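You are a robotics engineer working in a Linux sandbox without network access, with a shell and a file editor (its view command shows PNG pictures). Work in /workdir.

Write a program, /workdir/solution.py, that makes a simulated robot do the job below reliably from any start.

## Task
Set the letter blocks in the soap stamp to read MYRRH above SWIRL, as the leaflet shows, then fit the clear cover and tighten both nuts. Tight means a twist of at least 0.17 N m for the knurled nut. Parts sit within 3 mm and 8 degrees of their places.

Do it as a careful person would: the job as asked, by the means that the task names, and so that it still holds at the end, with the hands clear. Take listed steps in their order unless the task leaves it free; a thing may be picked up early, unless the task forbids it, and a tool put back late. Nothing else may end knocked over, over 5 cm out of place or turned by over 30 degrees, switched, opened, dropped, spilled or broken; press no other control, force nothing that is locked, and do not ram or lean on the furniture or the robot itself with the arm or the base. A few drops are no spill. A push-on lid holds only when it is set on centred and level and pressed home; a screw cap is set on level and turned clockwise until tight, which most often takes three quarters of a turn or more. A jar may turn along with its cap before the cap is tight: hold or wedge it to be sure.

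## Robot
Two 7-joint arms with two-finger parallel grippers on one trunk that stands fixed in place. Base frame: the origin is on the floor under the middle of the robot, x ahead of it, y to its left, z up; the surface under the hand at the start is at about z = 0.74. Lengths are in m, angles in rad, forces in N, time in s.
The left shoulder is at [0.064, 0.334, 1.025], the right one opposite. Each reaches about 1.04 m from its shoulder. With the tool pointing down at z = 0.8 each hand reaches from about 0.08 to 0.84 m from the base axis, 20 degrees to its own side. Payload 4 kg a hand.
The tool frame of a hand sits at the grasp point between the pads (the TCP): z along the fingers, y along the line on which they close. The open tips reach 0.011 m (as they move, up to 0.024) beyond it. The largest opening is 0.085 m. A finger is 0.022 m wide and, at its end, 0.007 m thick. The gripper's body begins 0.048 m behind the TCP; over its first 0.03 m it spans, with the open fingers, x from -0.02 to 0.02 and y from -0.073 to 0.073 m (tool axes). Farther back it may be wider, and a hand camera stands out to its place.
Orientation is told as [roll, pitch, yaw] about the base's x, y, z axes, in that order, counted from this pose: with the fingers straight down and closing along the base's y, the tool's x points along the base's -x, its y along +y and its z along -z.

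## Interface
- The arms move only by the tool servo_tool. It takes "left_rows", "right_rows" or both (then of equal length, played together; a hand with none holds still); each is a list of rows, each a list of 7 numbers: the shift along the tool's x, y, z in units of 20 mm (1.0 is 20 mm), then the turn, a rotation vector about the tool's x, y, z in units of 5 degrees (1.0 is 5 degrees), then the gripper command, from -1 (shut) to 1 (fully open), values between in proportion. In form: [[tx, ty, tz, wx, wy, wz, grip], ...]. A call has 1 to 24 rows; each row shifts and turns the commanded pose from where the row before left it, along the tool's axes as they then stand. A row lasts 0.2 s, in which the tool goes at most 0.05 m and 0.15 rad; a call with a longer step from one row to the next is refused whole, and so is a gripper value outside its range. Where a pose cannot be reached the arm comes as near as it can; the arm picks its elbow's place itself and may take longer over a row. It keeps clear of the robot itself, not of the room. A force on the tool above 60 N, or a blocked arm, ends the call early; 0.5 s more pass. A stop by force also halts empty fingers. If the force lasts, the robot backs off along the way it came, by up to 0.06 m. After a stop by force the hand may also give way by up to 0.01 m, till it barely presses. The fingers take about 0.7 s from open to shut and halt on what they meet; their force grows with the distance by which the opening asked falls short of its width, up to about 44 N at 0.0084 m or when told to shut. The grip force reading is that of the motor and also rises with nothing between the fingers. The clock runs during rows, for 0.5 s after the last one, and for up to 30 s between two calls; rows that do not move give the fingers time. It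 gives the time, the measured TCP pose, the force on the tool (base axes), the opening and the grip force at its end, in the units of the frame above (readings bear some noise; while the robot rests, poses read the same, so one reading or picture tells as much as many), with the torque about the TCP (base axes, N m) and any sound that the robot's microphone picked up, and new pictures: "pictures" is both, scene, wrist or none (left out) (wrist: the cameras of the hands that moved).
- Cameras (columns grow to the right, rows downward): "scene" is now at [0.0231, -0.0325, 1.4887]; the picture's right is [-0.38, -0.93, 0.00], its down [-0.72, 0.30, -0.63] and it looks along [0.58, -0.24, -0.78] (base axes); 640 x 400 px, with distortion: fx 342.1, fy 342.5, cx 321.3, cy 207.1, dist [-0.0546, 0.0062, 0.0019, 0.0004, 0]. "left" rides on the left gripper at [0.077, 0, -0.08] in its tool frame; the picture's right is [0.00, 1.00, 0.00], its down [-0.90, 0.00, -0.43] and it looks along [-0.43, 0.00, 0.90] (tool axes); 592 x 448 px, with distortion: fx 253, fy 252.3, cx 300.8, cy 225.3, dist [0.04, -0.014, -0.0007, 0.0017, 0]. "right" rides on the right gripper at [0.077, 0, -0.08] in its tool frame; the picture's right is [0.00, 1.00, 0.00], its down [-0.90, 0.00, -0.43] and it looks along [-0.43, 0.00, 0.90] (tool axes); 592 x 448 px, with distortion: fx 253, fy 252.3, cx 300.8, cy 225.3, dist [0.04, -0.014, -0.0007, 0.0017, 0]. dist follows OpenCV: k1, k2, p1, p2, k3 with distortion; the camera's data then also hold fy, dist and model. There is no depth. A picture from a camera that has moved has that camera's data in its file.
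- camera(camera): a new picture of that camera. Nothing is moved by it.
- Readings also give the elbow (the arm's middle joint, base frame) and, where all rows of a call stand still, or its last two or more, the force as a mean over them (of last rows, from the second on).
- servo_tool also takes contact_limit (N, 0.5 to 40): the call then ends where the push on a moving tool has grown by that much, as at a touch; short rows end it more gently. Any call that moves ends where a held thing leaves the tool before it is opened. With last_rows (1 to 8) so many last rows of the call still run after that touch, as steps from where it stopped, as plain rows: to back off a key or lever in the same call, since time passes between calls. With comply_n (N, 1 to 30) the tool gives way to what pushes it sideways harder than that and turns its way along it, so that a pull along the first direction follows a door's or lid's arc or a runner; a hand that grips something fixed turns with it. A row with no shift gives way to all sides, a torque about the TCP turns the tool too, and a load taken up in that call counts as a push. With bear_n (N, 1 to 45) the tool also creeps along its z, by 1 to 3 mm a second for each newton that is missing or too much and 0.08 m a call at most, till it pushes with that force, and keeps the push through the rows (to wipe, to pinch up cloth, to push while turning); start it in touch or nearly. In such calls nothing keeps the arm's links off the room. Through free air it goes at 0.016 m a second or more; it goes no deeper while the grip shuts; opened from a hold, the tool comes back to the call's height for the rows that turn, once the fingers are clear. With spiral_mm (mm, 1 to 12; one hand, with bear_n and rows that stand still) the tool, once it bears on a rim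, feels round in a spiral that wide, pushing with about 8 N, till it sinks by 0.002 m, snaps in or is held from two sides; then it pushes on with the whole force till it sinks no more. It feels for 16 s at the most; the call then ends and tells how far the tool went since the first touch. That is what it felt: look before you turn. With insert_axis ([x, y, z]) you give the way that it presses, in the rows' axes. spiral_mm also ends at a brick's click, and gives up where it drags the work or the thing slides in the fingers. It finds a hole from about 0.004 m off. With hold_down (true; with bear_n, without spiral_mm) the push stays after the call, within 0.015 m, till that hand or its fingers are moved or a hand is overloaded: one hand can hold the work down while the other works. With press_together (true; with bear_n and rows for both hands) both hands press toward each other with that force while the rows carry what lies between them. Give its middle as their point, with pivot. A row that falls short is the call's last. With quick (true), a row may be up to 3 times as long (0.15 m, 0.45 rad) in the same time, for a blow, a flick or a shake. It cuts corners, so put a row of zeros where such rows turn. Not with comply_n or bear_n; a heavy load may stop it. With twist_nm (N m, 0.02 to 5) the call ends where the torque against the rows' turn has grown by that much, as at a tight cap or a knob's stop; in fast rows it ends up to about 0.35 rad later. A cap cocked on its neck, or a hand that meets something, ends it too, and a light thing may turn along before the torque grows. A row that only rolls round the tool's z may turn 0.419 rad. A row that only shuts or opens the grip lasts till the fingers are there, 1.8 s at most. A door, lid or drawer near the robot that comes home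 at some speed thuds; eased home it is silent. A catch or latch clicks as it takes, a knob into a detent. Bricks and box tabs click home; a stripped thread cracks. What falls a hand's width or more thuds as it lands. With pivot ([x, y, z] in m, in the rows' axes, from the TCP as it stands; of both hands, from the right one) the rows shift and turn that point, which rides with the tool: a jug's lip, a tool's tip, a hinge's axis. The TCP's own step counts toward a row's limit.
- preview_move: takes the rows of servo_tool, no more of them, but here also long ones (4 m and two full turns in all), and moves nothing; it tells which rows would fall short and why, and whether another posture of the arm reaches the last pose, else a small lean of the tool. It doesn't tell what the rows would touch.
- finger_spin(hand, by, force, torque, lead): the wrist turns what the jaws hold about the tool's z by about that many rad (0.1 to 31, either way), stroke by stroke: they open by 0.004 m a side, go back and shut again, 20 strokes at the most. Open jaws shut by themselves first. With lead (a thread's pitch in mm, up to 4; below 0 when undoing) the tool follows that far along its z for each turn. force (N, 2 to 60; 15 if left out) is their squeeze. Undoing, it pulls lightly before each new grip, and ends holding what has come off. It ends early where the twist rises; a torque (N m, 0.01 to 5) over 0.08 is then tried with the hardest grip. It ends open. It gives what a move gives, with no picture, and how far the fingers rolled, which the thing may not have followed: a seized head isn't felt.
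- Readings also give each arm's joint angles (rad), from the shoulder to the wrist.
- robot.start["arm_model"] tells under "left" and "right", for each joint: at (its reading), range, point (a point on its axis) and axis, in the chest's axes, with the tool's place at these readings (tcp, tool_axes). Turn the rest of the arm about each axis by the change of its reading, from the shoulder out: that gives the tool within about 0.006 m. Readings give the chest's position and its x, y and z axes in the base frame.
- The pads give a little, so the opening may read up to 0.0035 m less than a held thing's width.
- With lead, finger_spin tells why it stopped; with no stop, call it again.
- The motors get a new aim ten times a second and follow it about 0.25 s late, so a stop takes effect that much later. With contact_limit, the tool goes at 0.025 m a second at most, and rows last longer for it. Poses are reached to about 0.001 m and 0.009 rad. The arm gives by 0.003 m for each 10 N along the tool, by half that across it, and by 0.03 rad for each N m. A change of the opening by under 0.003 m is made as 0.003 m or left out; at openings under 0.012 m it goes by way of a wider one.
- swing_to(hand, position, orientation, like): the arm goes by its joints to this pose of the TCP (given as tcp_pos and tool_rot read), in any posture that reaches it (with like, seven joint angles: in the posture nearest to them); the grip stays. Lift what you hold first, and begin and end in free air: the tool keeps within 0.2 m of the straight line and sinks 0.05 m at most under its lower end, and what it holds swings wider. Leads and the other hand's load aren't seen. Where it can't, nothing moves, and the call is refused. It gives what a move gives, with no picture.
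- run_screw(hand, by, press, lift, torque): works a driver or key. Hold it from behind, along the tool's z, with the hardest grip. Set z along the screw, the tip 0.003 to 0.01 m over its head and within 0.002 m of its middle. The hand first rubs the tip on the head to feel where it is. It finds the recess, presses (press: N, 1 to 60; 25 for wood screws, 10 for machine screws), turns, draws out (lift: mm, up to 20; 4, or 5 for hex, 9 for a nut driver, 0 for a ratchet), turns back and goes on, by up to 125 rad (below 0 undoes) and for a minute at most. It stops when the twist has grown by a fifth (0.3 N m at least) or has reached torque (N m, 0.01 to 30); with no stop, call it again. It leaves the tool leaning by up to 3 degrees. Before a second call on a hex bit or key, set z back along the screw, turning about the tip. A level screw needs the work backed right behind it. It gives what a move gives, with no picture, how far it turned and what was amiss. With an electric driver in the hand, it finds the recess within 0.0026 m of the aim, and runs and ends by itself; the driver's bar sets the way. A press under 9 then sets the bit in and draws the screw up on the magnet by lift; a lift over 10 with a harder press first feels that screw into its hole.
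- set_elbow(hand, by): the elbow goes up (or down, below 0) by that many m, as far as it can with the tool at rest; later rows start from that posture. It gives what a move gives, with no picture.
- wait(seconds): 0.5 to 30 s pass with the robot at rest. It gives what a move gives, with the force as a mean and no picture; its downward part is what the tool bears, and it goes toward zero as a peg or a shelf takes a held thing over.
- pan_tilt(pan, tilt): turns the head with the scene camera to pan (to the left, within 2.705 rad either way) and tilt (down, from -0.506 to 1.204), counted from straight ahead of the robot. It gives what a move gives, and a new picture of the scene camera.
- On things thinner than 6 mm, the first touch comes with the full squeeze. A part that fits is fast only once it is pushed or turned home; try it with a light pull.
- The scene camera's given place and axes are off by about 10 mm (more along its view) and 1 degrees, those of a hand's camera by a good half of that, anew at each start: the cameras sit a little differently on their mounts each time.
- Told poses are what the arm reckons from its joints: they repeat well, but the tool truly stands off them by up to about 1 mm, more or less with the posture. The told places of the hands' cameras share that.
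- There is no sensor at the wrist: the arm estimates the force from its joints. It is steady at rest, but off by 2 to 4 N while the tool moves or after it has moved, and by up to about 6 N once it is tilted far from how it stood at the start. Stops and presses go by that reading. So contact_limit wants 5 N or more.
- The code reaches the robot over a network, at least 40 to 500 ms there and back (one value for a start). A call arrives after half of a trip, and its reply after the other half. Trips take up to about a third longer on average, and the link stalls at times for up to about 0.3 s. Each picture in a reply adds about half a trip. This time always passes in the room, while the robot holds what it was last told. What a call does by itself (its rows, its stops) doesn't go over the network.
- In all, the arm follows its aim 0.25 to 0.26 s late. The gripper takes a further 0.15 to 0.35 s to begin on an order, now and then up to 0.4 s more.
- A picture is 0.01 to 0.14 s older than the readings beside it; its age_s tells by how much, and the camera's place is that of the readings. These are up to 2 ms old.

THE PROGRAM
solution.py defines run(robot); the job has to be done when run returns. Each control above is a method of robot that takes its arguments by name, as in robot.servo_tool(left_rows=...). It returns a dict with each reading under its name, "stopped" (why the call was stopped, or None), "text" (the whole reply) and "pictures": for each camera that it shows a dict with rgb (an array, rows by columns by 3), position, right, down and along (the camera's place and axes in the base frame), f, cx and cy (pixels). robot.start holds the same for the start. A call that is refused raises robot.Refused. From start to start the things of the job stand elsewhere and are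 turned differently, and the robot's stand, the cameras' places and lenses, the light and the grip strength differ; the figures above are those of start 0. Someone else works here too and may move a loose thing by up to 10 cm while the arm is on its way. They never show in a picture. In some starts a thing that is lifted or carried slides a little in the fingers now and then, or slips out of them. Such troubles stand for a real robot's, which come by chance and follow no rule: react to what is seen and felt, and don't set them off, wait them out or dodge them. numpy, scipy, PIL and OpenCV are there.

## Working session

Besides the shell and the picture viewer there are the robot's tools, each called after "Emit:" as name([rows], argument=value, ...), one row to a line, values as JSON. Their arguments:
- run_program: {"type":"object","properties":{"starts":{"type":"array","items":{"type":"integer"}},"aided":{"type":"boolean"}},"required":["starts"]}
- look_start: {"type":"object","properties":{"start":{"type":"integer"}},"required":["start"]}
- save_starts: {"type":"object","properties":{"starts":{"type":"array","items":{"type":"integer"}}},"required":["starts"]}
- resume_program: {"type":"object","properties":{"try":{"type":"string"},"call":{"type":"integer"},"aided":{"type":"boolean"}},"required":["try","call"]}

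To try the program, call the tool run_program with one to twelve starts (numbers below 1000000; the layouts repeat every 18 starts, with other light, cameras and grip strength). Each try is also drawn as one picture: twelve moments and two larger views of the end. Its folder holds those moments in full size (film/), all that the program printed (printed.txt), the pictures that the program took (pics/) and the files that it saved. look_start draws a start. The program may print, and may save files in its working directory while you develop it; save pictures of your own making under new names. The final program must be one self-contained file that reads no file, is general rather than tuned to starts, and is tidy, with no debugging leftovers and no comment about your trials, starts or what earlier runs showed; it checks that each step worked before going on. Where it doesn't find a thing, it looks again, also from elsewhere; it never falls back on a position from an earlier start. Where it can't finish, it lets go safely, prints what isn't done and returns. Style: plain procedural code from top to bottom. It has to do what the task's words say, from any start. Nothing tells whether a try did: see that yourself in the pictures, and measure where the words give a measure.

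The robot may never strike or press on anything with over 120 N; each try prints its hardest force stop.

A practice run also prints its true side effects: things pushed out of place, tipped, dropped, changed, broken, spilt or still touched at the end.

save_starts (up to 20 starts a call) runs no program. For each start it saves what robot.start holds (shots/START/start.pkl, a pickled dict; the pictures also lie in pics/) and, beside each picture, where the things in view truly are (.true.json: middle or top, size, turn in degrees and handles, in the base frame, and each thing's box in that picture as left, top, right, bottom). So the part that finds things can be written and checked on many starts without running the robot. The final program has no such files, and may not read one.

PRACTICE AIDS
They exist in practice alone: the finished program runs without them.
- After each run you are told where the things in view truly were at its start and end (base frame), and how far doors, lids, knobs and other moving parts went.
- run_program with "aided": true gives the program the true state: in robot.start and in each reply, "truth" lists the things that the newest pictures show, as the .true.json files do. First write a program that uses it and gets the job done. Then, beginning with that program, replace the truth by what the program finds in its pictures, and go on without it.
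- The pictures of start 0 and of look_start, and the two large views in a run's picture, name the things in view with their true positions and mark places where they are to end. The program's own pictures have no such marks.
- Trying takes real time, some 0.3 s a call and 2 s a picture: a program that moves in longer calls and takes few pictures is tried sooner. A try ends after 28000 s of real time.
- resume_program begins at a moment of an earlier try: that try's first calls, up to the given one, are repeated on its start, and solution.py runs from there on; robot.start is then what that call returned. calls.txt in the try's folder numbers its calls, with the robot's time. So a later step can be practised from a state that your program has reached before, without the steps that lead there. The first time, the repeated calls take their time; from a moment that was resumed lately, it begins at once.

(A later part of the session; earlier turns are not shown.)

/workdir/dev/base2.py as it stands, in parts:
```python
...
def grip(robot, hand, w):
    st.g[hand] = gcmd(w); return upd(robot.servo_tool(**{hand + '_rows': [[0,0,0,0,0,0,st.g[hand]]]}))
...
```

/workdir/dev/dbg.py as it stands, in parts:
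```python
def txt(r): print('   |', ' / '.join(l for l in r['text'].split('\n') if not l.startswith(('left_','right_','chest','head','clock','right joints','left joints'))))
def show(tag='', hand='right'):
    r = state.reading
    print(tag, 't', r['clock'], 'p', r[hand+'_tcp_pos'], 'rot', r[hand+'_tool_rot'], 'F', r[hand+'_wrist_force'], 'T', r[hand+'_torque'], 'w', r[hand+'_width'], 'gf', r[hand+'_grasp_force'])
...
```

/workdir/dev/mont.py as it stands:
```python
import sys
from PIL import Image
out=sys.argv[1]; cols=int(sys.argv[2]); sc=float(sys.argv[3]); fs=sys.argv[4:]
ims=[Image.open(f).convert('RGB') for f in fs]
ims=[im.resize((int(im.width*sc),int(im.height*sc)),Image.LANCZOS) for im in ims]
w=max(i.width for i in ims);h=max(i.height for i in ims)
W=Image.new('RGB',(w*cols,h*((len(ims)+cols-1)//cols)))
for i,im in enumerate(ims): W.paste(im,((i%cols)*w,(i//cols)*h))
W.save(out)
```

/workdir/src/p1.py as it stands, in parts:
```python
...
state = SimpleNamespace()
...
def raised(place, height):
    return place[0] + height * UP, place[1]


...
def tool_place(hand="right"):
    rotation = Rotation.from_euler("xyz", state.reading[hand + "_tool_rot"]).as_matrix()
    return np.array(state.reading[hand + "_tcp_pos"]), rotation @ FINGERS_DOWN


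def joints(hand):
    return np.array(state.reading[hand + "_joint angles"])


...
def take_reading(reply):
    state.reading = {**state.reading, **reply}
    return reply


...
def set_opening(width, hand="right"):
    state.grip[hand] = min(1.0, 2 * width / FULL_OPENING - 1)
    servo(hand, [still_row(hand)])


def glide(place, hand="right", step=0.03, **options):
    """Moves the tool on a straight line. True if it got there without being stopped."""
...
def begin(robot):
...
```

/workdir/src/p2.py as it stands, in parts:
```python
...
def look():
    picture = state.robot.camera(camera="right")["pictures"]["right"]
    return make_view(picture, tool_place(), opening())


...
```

```bash
cd /workdir && ls -la . src dev runs && cat src/p1.py
```

```text
.:
total 56
drwxr-xr-x  8 agent agent  4096 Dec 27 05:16 .
drwxr-xr-x 22 root  root   4096 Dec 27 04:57 ..
drwxr-xr-x  2 agent agent  4096 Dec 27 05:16 dev
drwxr-xr-x  2 agent agent  4096 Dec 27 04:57 pics
drwxr-xr-x  9 agent agent  4096 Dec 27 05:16 runs
drwxr-xr-x 20 agent agent  4096 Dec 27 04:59 shots
-rw-r--r--  1 agent agent 20664 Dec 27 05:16 solution.py
drwxr-xr-x  2 agent agent  4096 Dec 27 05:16 src
drwxr-xr-x  3 agent agent  4096 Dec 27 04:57 start0

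dev:
total 8332
drwxr-xr-x 2 agent agent    4096 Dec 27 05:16 .
drwxr-xr-x 8 agent agent    4096 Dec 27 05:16 ..
-rw-r--r-- 1 agent agent    4349 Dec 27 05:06 base.py
-rw-r--r-- 1 agent agent     751 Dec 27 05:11 base2.py
-rw-r--r-- 1 agent agent     884 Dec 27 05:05 cal0.py
-rw-r--r-- 1 agent agent     272 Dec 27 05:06 cal004.npy
-rw-r--r-- 1 agent agent    3436 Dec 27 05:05 cal1.py
-rw-r--r-- 1 agent agent     569 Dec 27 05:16 dbg.py
-rw-r--r-- 1 agent agent    1650 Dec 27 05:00 e1.py
-rw-r--r-- 1 agent agent    2155 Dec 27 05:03 e2.py
-rw-r--r-- 1 agent agent    1578 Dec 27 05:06 e3.py
-rw-r--r-- 1 agent agent    1917 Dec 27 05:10 e4.py
-rw-r--r-- 1 agent agent    2651 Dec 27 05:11 e5.py
-rw-r--r-- 1 agent agent    1279 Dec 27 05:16 e6.py
-rw-r--r-- 1 agent agent 1007072 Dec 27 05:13 m.png
-rw-r--r-- 1 agent agent    2639 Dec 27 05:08 m1.py
-rw-r--r-- 1 agent agent  799944 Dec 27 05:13 m2.png
-rw-r--r-- 1 agent agent    1135 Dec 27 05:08 m2.py
-rw-r--r-- 1 agent agent    1788 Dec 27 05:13 m3.py
-rw-r--r-- 1 agent agent     431 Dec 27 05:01 mont.py
-rw-r--r-- 1 agent agent 2214173 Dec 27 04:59 scenes0.png
-rw-r--r-- 1 agent agent 2108355 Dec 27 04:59 scenes1.png
-rw-r--r-- 1 agent agent 2307182 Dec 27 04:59 scenes2.png
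-rw-r--r-- 1 agent agent     639 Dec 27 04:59 tab.py
-rw-r--r-- 1 agent agent    1857 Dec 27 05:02 vis.py

runs:
total 36
drwxr-xr-x 9 agent agent 4096 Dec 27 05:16 .
drwxr-xr-x 8 agent agent 4096 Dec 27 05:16 ..
drwxr-xr-x 3 agent agent 4096 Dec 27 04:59 002_start4
drwxr-xr-x 4 agent agent 4096 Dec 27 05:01 003_start0
drwxr-xr-x 4 agent agent 4096 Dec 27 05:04 004_start0
drwxr-xr-x 4 agent agent 4096 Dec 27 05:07 005_start0
drwxr-xr-x 4 agent agent 4096 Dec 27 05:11 006_start0
drwxr-xr-x 4 agent agent 4096 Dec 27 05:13 007_start0
drwxr-xr-x 4 agent agent 4096 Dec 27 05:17 008_start0

src:
total 32
drwxr-xr-x 2 agent agent 4096 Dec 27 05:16 .
drwxr-xr-x 8 agent agent 4096 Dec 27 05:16 ..
-rw-r--r-- 1 agent agent 9753 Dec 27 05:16 p1.py
-rw-r--r-- 1 agent agent 9063 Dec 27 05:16 p2.py
"""Sets the soap stamp to MYRRH above SWIRL, fits the clear cover and tightens both nuts.

The right hand does the work and looks with its own camera; the left hand steadies the stamp.
Lengths are in metres and angles in radians, unless a name or comment says millimetres.
A place is a pair (origin, rotation matrix) in the base frame.
"""
import itertools
import math
from types import SimpleNamespace

import cv2
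import numpy as np
from scipy.ndimage import map_coordinates
from scipy.optimize import least_squares
from scipy.spatial import ConvexHull
from scipy.spatial.transform import Rotation

MM = 0.001
UP = np.array([0.0, 0.0, 1.0])
TEXT = "MYRRHSWIRL"

# The stamp body: origin in the middle of its top face, x along the lines of text.
BODY_LENGTH, BODY_WIDTH, BODY_HEIGHT = 144 * MM, 70 * MM, 18 * MM
SOCKET_LENGTH, SOCKET_WIDTH = 12.4 * MM, 14.4 * MM
SOCKETS = np.array([[(i % 5 - 2) * 16.5, 18 if i < 5 else -18, 0] for i in range(10)]) * MM
STUDS = np.array([[-58, 0, 0], [58, 0, 0]]) * MM
COLLAR_HEIGHT, STUD_HEIGHT = 16 * MM, 37 * MM

# A letter block: origin in the middle of its lettered top, x along the line of text.
HEAD_LENGTH, HEAD_WIDTH, HEAD_HEIGHT, BLOCK_HEIGHT = 15 * MM, 18 * MM, 16 * MM, 28.5 * MM
SHANK_LENGTH, SHANK_WIDTH, SHANK_END = 11 * MM, 13 * MM, 27 * MM

# The cover: origin in the middle of the plate's top face, x along its length.
COVER_LENGTH, COVER_WIDTH, COVER_THICKNESS = 144 * MM, 66 * MM, 6 * MM
HANDLE_LENGTH, HANDLE_WIDTH, HANDLE_HEIGHT = 38 * MM, 12 * MM, 24 * MM

# A nut: origin in the middle of its top face.
NUT_RADIUS, NUT_HEIGHT, KNURL_HEIGHT, BOSS_RADIUS = 12.3 * MM, 16 * MM, 11 * MM, 7.5 * MM

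FINGERS_DOWN = np.diag([-1.0, 1.0, -1.0])
FULL_OPENING = 0.085
UPPER_ARM, FOREARM, WRIST_TO_TCP = 0.4208, 0.3143, 0.3095

state = SimpleNamespace()


class GiveUp(Exception):
    """The job cannot be finished."""


# ---------------------------------------------------------------- geometry

def about_z(angle):
    return Rotation.from_rotvec(angle * UP).as_matrix()


def about_y(angle):
    return Rotation.from_rotvec([0, angle, 0]).as_matrix()


def wrap(angle):
    return (angle + math.pi) % (2 * math.pi) - math.pi


def heading(vector):
    return math.atan2(vector[1], vector[0])


def flat_distance(a, b):
    return math.hypot(a[0] - b[0], a[1] - b[1])


def turn_between(first, second):
    return Rotation.from_matrix(second @ first.T).as_rotvec()


def to_base(place, points):
    return place[0] + np.asarray(points) @ place[1].T


def to_local(place, points):
    return (np.asarray(points) - place[0]) @ place[1]


def level_place(x, y, z, yaw):
    return np.array([x, y, z]), about_z(yaw)


def raised(place, height):
    return place[0] + height * UP, place[1]


def tool_frame(yaw, lean=0.0):
    """Fingers down with the camera behind them as seen along yaw; a lean above 0 lifts the camera."""
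    return about_z(yaw) @ about_y(lean) @ FINGERS_DOWN


def box(xs, ys, zs):
    return np.array(list(itertools.product(xs, ys, zs)), float)


def drum(radius, zs, sides=24):
    angles = np.arange(sides) * 2 * math.pi / sides
    return np.array([[radius * math.cos(a), radius * math.sin(a), z] for a in angles for z in zs])


# ---------------------------------------------------------------- the arms

def tool_place(hand="right"):
    rotation = Rotation.from_euler("xyz", state.reading[hand + "_tool_rot"]).as_matrix()
    return np.array(state.reading[hand + "_tcp_pos"]), rotation @ FINGERS_DOWN


def joints(hand):
    return np.array(state.reading[hand + "_joint angles"])


def opening(hand="right"):
    return state.reading[hand + "_width"]


def tip_reach(width):
    """How far the finger tips stand beyond the TCP at this opening."""
    return 0.0105 + math.sqrt(0.0571 ** 2 - (0.0376 - (FULL_OPENING - width) / 2) ** 2) - 0.0433


def shoulder(hand):
    return state.chest + state.arms[hand]["point"][1]


def forward_kinematics(hand, angles):
    """The tool's place, and a point on and the axis of each joint."""
    arm = state.arms[hand]
    turns = Rotation.from_rotvec(arm["axis"] * (angles - arm["at"])[:, None]).as_matrix()
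    rotation, shift, points, axes = np.eye(3), state.chest, [], []
    for turn, point, axis in zip(turns, arm["point"], arm["axis"]):
        points.append(shift + rotation @ point)
        axes.append(rotation @ axis)
        shift = shift + rotation @ (point - turn @ point)
        rotation = rotation @ turn
    place = shift + rotation @ arm["tcp"], rotation @ arm["tool_axes"].T
    return place, np.array(points), np.array(axes)


def inverse_kinematics(hand, place, swivel):
    """Elbow-up joint angles for the tool's place with joint 3 at swivel, or None."""
    wrist = place[0] - WRIST_TO_TCP * place[1][:, 2] - shoulder(hand)
    reach = np.linalg.norm(wrist)
    if not 0.24 < reach < UPPER_ARM + FOREARM - 0.008:
        return None
    bend = math.acos((reach ** 2 - UPPER_ARM ** 2 - FOREARM ** 2) / (2 * UPPER_ARM * FOREARM))
    tilt = math.acos(wrist[2] / reach) - math.atan2(FOREARM * math.sin(bend),
                                                    UPPER_ARM + FOREARM * math.cos(bend))
    azimuth = heading(wrist) if hand == "right" else -heading(wrist)
    angles = np.array([azimuth, tilt, 0, bend, 0, max(0.3, math.pi - tilt - bend), 0])
    reached, _, axes = forward_kinematics(hand, angles)
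    angles[6] = turn_between(reached[1], place[1]) @ axes[6]
    for _ in range(40):
        reached, points, axes = forward_kinematics(hand, angles)
        error = np.r_[place[0] - reached[0], turn_between(reached[1], place[1]), swivel - angles[2]]
        if np.abs(error).max() < 1e-4:
            return wrap(angles)
        jacobian = np.vstack([np.cross(axes, reached[0] - points).T, axes.T, np.eye(7)[2]])
        step = np.linalg.solve(jacobian.T @ jacobian + 1e-6 * np.eye(7), jacobian.T @ error)
        angles = angles + step * min(1.0, 0.4 / np.abs(step).max())
    return None


def posture_ok(hand, angles):
    """Within the joints' ranges, with the elbow up and not out toward the shelves at the side."""
    if angles is None:
        return False
    limits = state.arms[hand]["range"]
    margin = np.array([0.1, 0.1, 0.1, 0.06, 0.15, 0.1, 0.15])
    if (angles < limits[:, 0] + margin).any() or (angles > limits[:, 1] - margin).any():
        return False
    elbow = forward_kinematics(hand, angles)[1][3]
    return abs(elbow[1]) < 0.39 + 1.5 * max(0.0, elbow[0] - 0.3) and abs(angles[5]) > 0.15


def find_posture(hand, places):
    """Joint angles for the first of these places from which the others can be reached too."""
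    for swivel in (0.3, 0.6, 0.0, 0.9, -0.3, 1.2):
        first = inverse_kinematics(hand, places[0], swivel)
        if not posture_ok(hand, first):
            continue
        others = (inverse_kinematics(hand, place, swivel) for place in places[1:])
        if all(posture_ok(hand, q) and np.abs(q - first).max() < 1.0 for q in others):
            return first
    return None


def take_reading(reply):
    state.reading = {**state.reading, **reply}
    return reply


def servo(hand, rows, **options):
    rows = [[float(value) for value in row] for row in rows]
    return take_reading(state.robot.servo_tool(**{hand + "_rows": rows}, **options))


def still_row(hand):
    return [0, 0, 0, 0, 0, 0, state.grip[hand]]


def set_opening(width, hand="right"):
    state.grip[hand] = min(1.0, 2 * width / FULL_OPENING - 1)
    servo(hand, [still_row(hand)])


def glide(place, hand="right", step=0.03, **options):
    """Moves the tool on a straight line. True if it got there without being stopped."""
    start, rotation = state.aim[hand]
    shift = place[0] - start
    turn = Rotation.from_matrix(rotation.T @ place[1]).as_rotvec()
    count = max(1, math.ceil(np.linalg.norm(shift) / step), math.ceil(np.linalg.norm(turn) / 0.12))
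    rows = []
    for _ in range(count):
        rows.append([*(rotation.T @ shift / count / 0.02), *(np.degrees(turn / count) / 5), state.grip[hand]])
        rotation = rotation @ Rotation.from_rotvec(turn / count).as_matrix()
    for first in range(0, count, 24):
        stopped = servo(hand, rows[first:first + 24], **options)["stopped"]
        if stopped:
            position, rotation = tool_place(hand)
            if "on the row's line" in stopped and shift.any():
                position = start + shift * ((position - start) @ shift) / (shift @ shift)
                rotation = place[1] if np.linalg.norm(turn) < 0.02 else rotation
            state.aim[hand] = position, rotation
            return False
    state.aim[hand] = place
    return True


def swing(hand, place, angles):
    """Goes by the joints to this place and posture. True if the tool got there."""
    orientation = Rotation.from_matrix(place[1] @ FINGERS_DOWN).as_euler("xyz")
    try:
        reply = state.robot.swing_to(hand=hand, position=place[0].tolist(),
                                     orientation=orientation.tolist(), like=angles.tolist())
    except state.robot.Refused as refusal:
        print("swing refused:", refusal)
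        return False
    take_reading(reply)
    arrived = np.linalg.norm(tool_place(hand)[0] - place[0]) < 0.004 and not reply["stopped"]
    state.aim[hand] = place if arrived else tool_place(hand)
    return arrived


def begin(robot):
    start = robot.start
    state.robot, state.reading = robot, dict(start)
    state.chest = np.array(start["chest position"])
    state.arms = {hand: {key: np.array(value, float) for key, value in arm.items()}
                  for hand, arm in start["arm_model"].items()}
    state.aim = {hand: tool_place(hand) for hand in ("left", "right")}
    state.grip = {"left": 1.0, "right": 1.0}
    state.mount_error = np.zeros(6)
    state.table = 0.74
```

```bash
cd /workdir && cat src/p2.py && cat dev/dbg.py dev/e6.py && cat runs/008_start0/calls.txt | tail -30
```

```text
# ---------------------------------------------------------------- pictures

def aim_view(view, mount_error):
    """The view with the camera where it truly sits, given its error on the mount."""
    position, axes = view["told"]
    turn = Rotation.from_rotvec(mount_error[3:]).as_matrix()
    return {**view, "position": position + axes @ mount_error[:3], "axes": axes @ turn}


def make_view(picture, tool, width):
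    """A picture scaled so that the bare table is 1 in each colour, with its camera."""
    rgb = picture["rgb"].astype(np.float32)
    coarse = cv2.resize(rgb, None, fx=0.25, fy=0.25, interpolation=cv2.INTER_AREA).reshape(-1, 3)
    light = coarse.mean(1)
    grey = (np.ptp(coarse, axis=1) < 0.25 * light) & (light > 0.6 * np.median(light))
    told_axes = np.stack([picture["right"], picture["down"], picture["along"]], 1)
    view = {"rgb": rgb / np.median(coarse[grey] if grey.any() else coarse, axis=0).clip(1),
            "told": (np.array(picture["position"]), Rotation.from_matrix(told_axes).as_matrix()),
            "focal": np.array([picture["f"], picture["fy"]]),
            "centre": np.array([picture["cx"], picture["cy"]]),
            "dist": np.array(picture["dist"], float), "tool": tool, "opening": width}
    return aim_view(view, state.mount_error)


def look():
    picture = state.robot.camera(camera="right")["pictures"]["right"]
    return make_view(picture, tool_place(), opening())


def project(view, points):
    local = (np.asarray(points) - view["position"]) @ view["axes"]
    depth = np.maximum(local[..., 2], 0.005)
    x, y = local[..., 0] / depth, local[..., 1] / depth
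    k1, k2, p1, p2, k3 = view["dist"]
    r2 = np.minimum(x * x + y * y, 3.0)
    radial = 1 + r2 * (k1 + r2 * (k2 + r2 * k3))
    bent = np.stack([x * radial + 2 * p1 * x * y + p2 * (r2 + 2 * x * x),
                     y * radial + 2 * p2 * x * y + p1 * (r2 + 2 * y * y)], -1)
    return bent * view["focal"] + view["centre"]


def on_level(view, pixel, z):
    """Where the ray through this pixel meets the level z."""
    bent = (np.asarray(pixel, float) - view["centre"]) / view["focal"]
    straight = cv2.undistortPoints(bent.reshape(1, 1, 2), np.eye(3), view["dist"]).ravel()
    ray = view["axes"] @ np.r_[straight, 1.0]
    return view["position"] + ray * (z - view["position"][2]) / min(ray[2], -0.05)


def in_picture(view, pixels, margin=2):
    rows, columns = view["rgb"].shape[:2]
    return ((pixels >= margin) & (pixels <= np.array([columns, rows]) - 1 - margin)).all(-1)


def sample(image, pixels):
    return map_coordinates(image, [pixels[..., 1], pixels[..., 0]], order=1, mode="nearest")


def plane_grid(half_length, half_width, cell):
    """Points of the local x-y plane, as the pixels of a picture with x to the right and y up."""
    columns, rows = round(half_length / cell), round(half_width / cell)
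    x, y = np.meshgrid(np.arange(-columns, columns + 1), np.arange(rows, -rows - 1, -1))
    return np.stack([x, y, 0 * x], -1) * cell


def rectify(view, image, points):
    pixels = project(view, points).astype(np.float32)
    return cv2.remap(image, pixels[..., 0], pixels[..., 1], cv2.INTER_LINEAR)


def smooth(image, sigma):
    return cv2.GaussianBlur(image.astype(np.float32), (0, 0), sigma)


def tealness(view):
    red, green, blue = cv2.split(view["rgb"])
    return smooth((green + blue) / 2 - red, 0.7)


def finger_solids(width):
    """Convex pieces, in the tool frame, that enclose the fingers."""
    tip, inner = tip_reach(width), width / 2
    pad = box((-0.0115, 0.0115), (inner, inner + 0.009), (tip - 0.038, tip))
    link = np.vstack([box((-0.016, 0.016), (inner, inner + 0.024), (tip - 0.05, tip - 0.033)),
                      box((-0.02, 0.02), (0.003, 0.075), (-0.06,))])
    return [pad, link, pad * [1, -1, 1], link * [1, -1, 1]]


def solids_mask(view, solids, grow=0):
    """The pixels that these convex solids cover."""
    mask = np.zeros(view["rgb"].shape[:2], np.uint8)
    for solid in solids:
        corners = np.round(project(view, solid).clip(-3000, 3000) * 8).astype(np.int32)
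        cv2.fillConvexPoly(mask, cv2.convexHull(corners), 1, shift=3)
    return cv2.dilate(mask, np.ones((2 * grow + 1,) * 2, np.uint8))


def hidden_mask(view, solids=()):
    """The pixels behind the fingers or behind these solids."""
    fingers = [to_base(view["tool"], solid) for solid in finger_solids(view["opening"])]
    return solids_mask(view, fingers, 4) | solids_mask(view, solids, 2)


# ---------------------------------------------------------------- fitting outlines to edges

def polygon_marks(corners, spacing, gap=0.0):
    """Points along a closed polygon, gap away from its corners, and its direction at each."""
    points, directions = [], []
    for first, second in zip(corners, np.roll(corners, -1, axis=0)):
        length = np.linalg.norm(second - first)
        count = max(1, round((length - 2 * gap) / spacing))
        along = gap + (np.arange(count) + 0.5) / count * (length - 2 * gap)
        points.append(first + along[:, None] * (second - first) / length)
        directions.append(np.tile((second - first) / length, (count, 1)))
    return np.vstack(points), np.vstack(directions)


def rectangle(length, width):
    return np.array([[1, 1, 0], [-1, 1, 0], [-1, -1, 0], [1, -1, 0]]) * [length / 2, width / 2, 0]


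def join_marks(marks):
    return tuple(np.vstack(part) for part in zip(*marks))


def find_edges(view, image, place, marks, reach, hidden, least_step):
    """For each visible mark, the steepest rise toward its left within reach pixels.

    Gives the marks that have one, its pixel and the normal there, and how many were visible.
    """
    points, directions = marks
    pixels = project(view, to_base(place, points))
    tangents = project(view, to_base(place, points + 1e-4 * directions)) - pixels
    normals = tangents[:, ::-1] * [1, -1] / np.linalg.norm(tangents, axis=1, keepdims=True).clip(1e-9)
    visible = in_picture(view, pixels, reach + 2) & (sample(hidden, pixels) == 0)
    offsets = np.arange(-reach - 0.75, reach + 0.76, 0.25)
    profiles = sample(image, pixels[:, None] + offsets[:, None] * normals[:, None])
    slopes = profiles[:, 6:] - profiles[:, :-6]
    best = slopes.argmax(1)
    found = visible & (best > 0) & (best < slopes.shape[1] - 1) & (slopes.max(1) > least_step)
    near = np.abs(np.arange(slopes.shape[1]) - best[:, None]) <= 4
    weights = (slopes - 0.7 * slopes.max(1, keepdims=True)).clip(0) * near + 1e-12
    shifts = weights @ offsets[3:-3] / weights.sum(1)
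    seen = pixels + shifts[:, None] * normals
    return (points[found], seen[found], normals[found]), int(visible.sum())


def edge_errors(view, place, edges):
    points, seen, normals = edges
    return ((project(view, to_base(place, points)) - seen) * normals).sum(1)


def solve(errors, guess, scale=0.4):
    return least_squares(errors, guess, loss="soft_l1", f_scale=scale, x_scale="jac", max_nfev=30).x


# ---------------------------------------------------------------- the stamp body

def block_solids(place):
    head = box((-HEAD_LENGTH / 2, HEAD_LENGTH / 2), (-HEAD_WIDTH / 2, HEAD_WIDTH / 2), (0, -HEAD_HEIGHT))
    shank = box((-SHANK_LENGTH / 2, SHANK_LENGTH / 2), (-SHANK_WIDTH / 2, SHANK_WIDTH / 2),
                (-HEAD_HEIGHT, -SHANK_END))
    return [to_base(place, head), to_base(place, shank)]


def seat_place(body, slot):
    return to_base(body, SOCKETS[slot] + HEAD_HEIGHT * UP), body[1]


def body_marks(filled):
    socket = rectangle(SOCKET_LENGTH, SOCKET_WIDTH)[::-1]
    marks = [polygon_marks(socket + SOCKETS[slot], 2.5 * MM, 1.5 * MM) for slot in range(10) if slot not in filled]
    return join_marks(marks + [polygon_marks(rectangle(BODY_LENGTH, BODY_WIDTH), 3 * MM, 3 * MM)])


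def body_solids(body, filled):
    """What stands up from the body's top face."""
    solids = [block_solids(seat_place(body, slot))[0] for slot in filled]
    for stud in STUDS:
        solids.append(to_base(body, stud + drum(7.5 * MM, (0, COLLAR_HEIGHT), 12)))
        solids.append(to_base(body, stud + drum(3 * MM, (COLLAR_HEIGHT, STUD_HEIGHT), 8)))
    return solids


def fit_body(view, guess, filled=(), others=(), free_height=False, reaches=(5, 3, 2, 1.5)):
    """Refines the body's place on its edges. Gives the place, the share that fits, and the edges."""
    teal, marks = tealness(view), body_marks(filled)
    values = np.r_[guess[0], heading(guess[1][:, 0])]
    height_weight = 1.0 if free_height else 1e5
    for reach in reaches:
        body = level_place(*values)
        hidden = hidden_mask(view, body_solids(body, filled) + list(others))
        edges, visible = find_edges(view, teal, body, marks, reach, hidden, 0.02)
        if len(edges[0]) < 30:
            return guess, 0.0, edges
        values = solve(lambda v: np.r_[edge_errors(view, level_place(*v), edges),
                                       height_weight * (v[2] - guess[0][2])], values)
    body = level_place(*values)
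    return body, (np.abs(edge_errors(view, body, edges)) < 0.8).sum() / visible, edges


def txt(r): print('   |', ' / '.join(l for l in r['text'].split('\n') if not l.startswith(('left_','right_','chest','head','clock','right joints','left joints'))))
def show(tag='', hand='right'):
    r = state.reading
    print(tag, 't', r['clock'], 'p', r[hand+'_tcp_pos'], 'rot', r[hand+'_tool_rot'], 'F', r[hand+'_wrist_force'], 'T', r[hand+'_torque'], 'w', r[hand+'_width'], 'gf', r[hand+'_grasp_force'])
def sw(place, hand='right'):
    q = find_posture(hand, [place])
    if q is None: print('no posture', place[0]); return False
    return swing(hand, place, q)
def run(robot):
    begin(robot); state.grip['right'] = -1.0
    state.mount_error = np.array([3.37, -4.49, -1.51, -6.43, 9.63, 7.94]) * 1e-3
    glide(raised(state.aim['right'], 0.02))
    body, share, _ = fit_body(look(), level_place(0.4866, -0.2593, 0.7589, -0.38), [2], reaches=(6,4,3,2,1.5)); print(body[0], heading(body[1][:,0]), share)
    R = tool_frame(heading(body[1][:, 0]) + np.pi)
    p = np.r_[body[0][:2], 0.832]
    glide((p + 0.003 * UP, R)); show(); print(np.round((tool_place()[0] - p) * 1e3, 2)); look()
    print(glide((p - 0.028 * UP, R), step=0.002, contact_limit=5)); show(); look()
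    set_opening(0.035); glide((p + 0.04 * UP, R)); v = look()
    body, share, _ = fit_body(v, body, [2]); print(body[0], heading(body[1][:,0]), share)
    c = np.array([0.4756, -0.3560, 0.0]); R = tool_frame(1.5)
    sw((c + 0.85 * UP, R)); look(); glide((c + 0.80 * UP, R)); look()
    glide((c + 0.770 * UP, R), contact_limit=8); look(); set_opening(0); show('nut'); look()
    glide((c + 0.86 * UP, R)); look()
    s = to_base(body, STUDS[0]); s[2] = 0.770 + 0.055
    sw((s + 0.035 * UP, R)); look(); glide((s + 0.003 * UP, R)); look(); print(np.round((tool_place()[0] - s) * 1e3, 2))
    print(glide((s - 0.02 * UP, R), step=0.002, contact_limit=5)); show(); look()
44 93.9 s camera
45 95.5 s servo_tool
46 95.9 s camera
47 97.9 s servo_tool
48 98.4 s camera
49 99.8 s servo_tool
50 100.3 s camera
51 101.7 s servo_tool
52 102.2 s camera
53 106.4 s servo_tool
54 106.8 s camera
55 108.7 s servo_tool
56 110.2 s servo_tool
57 110.7 s camera
58 115.0 s swing_to
59 115.5 s camera
60 117.1 s servo_tool
61 117.5 s camera
62 120.0 s servo_tool
63 120.4 s camera
64 122.4 s servo_tool
65 122.9 s camera
66 124.8 s servo_tool
67 125.3 s camera
68 127.6 s swing_to
69 128.1 s camera
70 129.7 s servo_tool
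71 130.2 s camera
72 132.9 s servo_tool
73 133.4 s camera
```

```bash
cd /workdir && cat > dev/e7.py <<'EOF'
def run(robot):
    begin(robot); state.grip['right'] = -1.0
    state.mount_error = np.array([3.37, -4.49, -1.51, -6.43, 9.63, 7.94]) * 1e-3
    show('start'); print(joints('right'))
    for i in range(5):
        r = take_reading(robot.finger_spin(hand='right', by=12.5, force=15, torque=0.25, lead=1.0))
        txt(r); show('spin'); print(r['stopped'], joints('right')); look()
        print([ (t.get('name'), t) for t in r.get('truth', []) if 'nut' in str(t.get('name'))])
        if r['stopped']: break
    state.aim['right'] = tool_place()
    set_opening(0.05); glide(raised(tool_place(), 0.06)); look()
EOF
cat src/p1.py src/p2.py dev/dbg.py dev/e7.py > solution.py
```

```text
(no output)
```

Emit:
resume_program(try="008_start0", call=73)

```text
start 0: the program ran to its end; ended at 461 s after 13 calls; force stops 0; side effects: none; picture: runs/009_start0/film.png
truly, at the start (base frame, m): stamp body middle [0.488, -0.262, 0.768], turned -21.0 degrees; letter m block middle [0.68, -0.194, 0.754], turned 168.0 degrees; letter y block middle [0.734, -0.374, 0.754], turned 18.0 degrees; letter r block middle [0.744, -0.455, 0.754], turned 25.0 degrees; letter r block middle [0.702, -0.648, 0.754], turned 122.0 degrees; letter h block middle [0.417, -0.171, 0.754], turned -96.0 degrees; letter s block middle [0.355, -0.43, 0.754], turned -54.0 degrees; letter w block middle [0.708, -0.564, 0.754], turned 44.0 degrees; letter i block middle [0.688, -0.151, 0.754], turned -100.0 degrees; letter r block middle [0.485, -0.545, 0.754], turned -85.0 degrees; letter l block middle [0.722, -0.199, 0.754], turned -143.0 degrees; stamp cover middle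 [0.618, -0.302, 0.755], turned -91.0 degrees; knurled nut middle [0.737, -0.125, 0.748], turned 18.0 degrees; knurled nut middle [0.476, -0.355, 0.748], turned -34.0 degrees; letter t block middle [0.56, -0.436, 0.759], turned -90.0 degrees; letter u block middle [0.56, -0.482, 0.759], turned -90.0 degrees
truly, at the end (base frame, m): stamp body middle [0.413, -0.182, 0.768], turned 108.0 degrees; letter m block middle [0.68, -0.194, 0.754], turned 168.0 degrees; letter y block middle [0.734, -0.374, 0.754], turned 18.0 degrees; letter r block middle [0.744, -0.455, 0.754], turned 25.0 degrees; letter r block middle [0.702, -0.648, 0.754], turned 122.0 degrees; letter h block middle [0.398, -0.38, 0.754], turned 160.0 degrees; letter s block middle [0.355, -0.43, 0.754], turned -54.0 degrees; letter w block middle [0.708, -0.564, 0.754], turned 44.0 degrees; letter i block middle [0.688, -0.151, 0.754], turned -100.0 degrees; letter r block middle [0.396, -0.188, 0.76], turned 107.0 degrees; letter l block middle [0.722, -0.199, 0.754], turned -143.0 degrees; stamp cover middle [0.414, -0.182, 0.79], turned 108.0 degrees; knurled nut middle [0.737, -0.125, 0.748], turned 18.0 degrees; knurled nut middle [0.43, -0.237, 0.791], turned 76.0 degrees; letter o block middle [0.573, -0.169, 0.759], turned -84.0 degrees; letter n block middle [0.568, -0.123, 0.759], turned -85.0 degrees
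start t 133.4 p [0.4324, -0.2386, 0.8182] rot [-0.004, 0.0, 1.499] F [0.5, 0.0, 0.0] T [-0.08, 0.1, 0.08] w 0.0248 gf 43.8
[ 0.442  0.525  0.278  2.046 -0.244  0.597 -1.639]
   | fingers rolled: 12.497 / strokes: 6
spin t 193.8 p [0.4318, -0.2381, 0.8176] rot [-0.001, 0.002, 1.564] F [0.3, 0.4, -0.9] T [-0.11, 0.14, -0.05] w 0.0376 gf 0.0
None [ 0.552  0.543  0.428  2.051 -0.374  0.62  -1.45 ]
[]
   | fingers rolled: 12.497 / strokes: 6
spin t 255.1 p [0.4306, -0.239, 0.816] rot [0.003, 0.005, 1.63] F [-0.6, 2.1, 0.2] T [-0.38, 0.12, -0.03] w 0.0376 gf 0.0
None [ 0.572  0.552  0.459  2.051 -0.396  0.63  -1.36 ]
[]
   | fingers rolled: 12.497 / strokes: 6
spin t 316.0 p [0.4299, -0.2381, 0.8154] rot [0.019, 0.009, 1.7] F [0.7, 0.3, -1.2] T [0.03, 0.21, -0.1] w 0.0376 gf 0.0
None [ 0.574  0.56   0.457  2.037 -0.386  0.649 -1.304]
[]
   | fingers rolled: 9.791 / strokes: 9
spin t 395.0 p [0.4295, -0.2393, 0.8165] rot [0.016, 0.021, 1.354] F [1.5, 0.5, -0.8] T [-0.07, 0.41, -0.07] w 0.0376 gf 0.0
None [ 0.646  0.574  0.557  2.037 -0.454  0.677 -1.58 ]
[]
   | fingers rolled: 11.17 / strokes: 7
spin t 456.5 p [0.43, -0.2378, 0.8185] rot [-0.02, 0.01, -0.395] F [1.0, 0.7, -0.5] T [-0.25, 0.18, 0.01] w 0.0372 gf 0.1
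None [ 0.944  0.738  1.047  2.047 -0.833  0.887 -2.951]
[]
```

```bash
cd /workdir && ls runs/009_start0 runs/009_start0/pics && python dev/mont.py dev/m.png 3 1 runs/009_start0/pics/*_right.png; cat runs/009_start0/calls.txt | tail -14
```

```text
runs/009_start0:
calls.txt
film
film.png
pics
printed.txt
solution.py

runs/009_start0/pics:
092_right.json
092_right.png
095_right.json
095_right.png
098_right.json
098_right.png
101_right.json
101_right.png
104_right.json
104_right.png
107_right.json
107_right.png
110_right.json
110_right.png
73 133.4 s camera
74 193.8 s finger_spin
75 194.3 s camera
76 255.1 s finger_spin
77 255.5 s camera
78 316.0 s finger_spin
79 316.5 s camera
80 395.0 s finger_spin
81 395.4 s camera
82 456.5 s finger_spin
83 457.0 s camera
84 458.8 s servo_tool
85 460.4 s servo_tool
86 460.8 s camera
```

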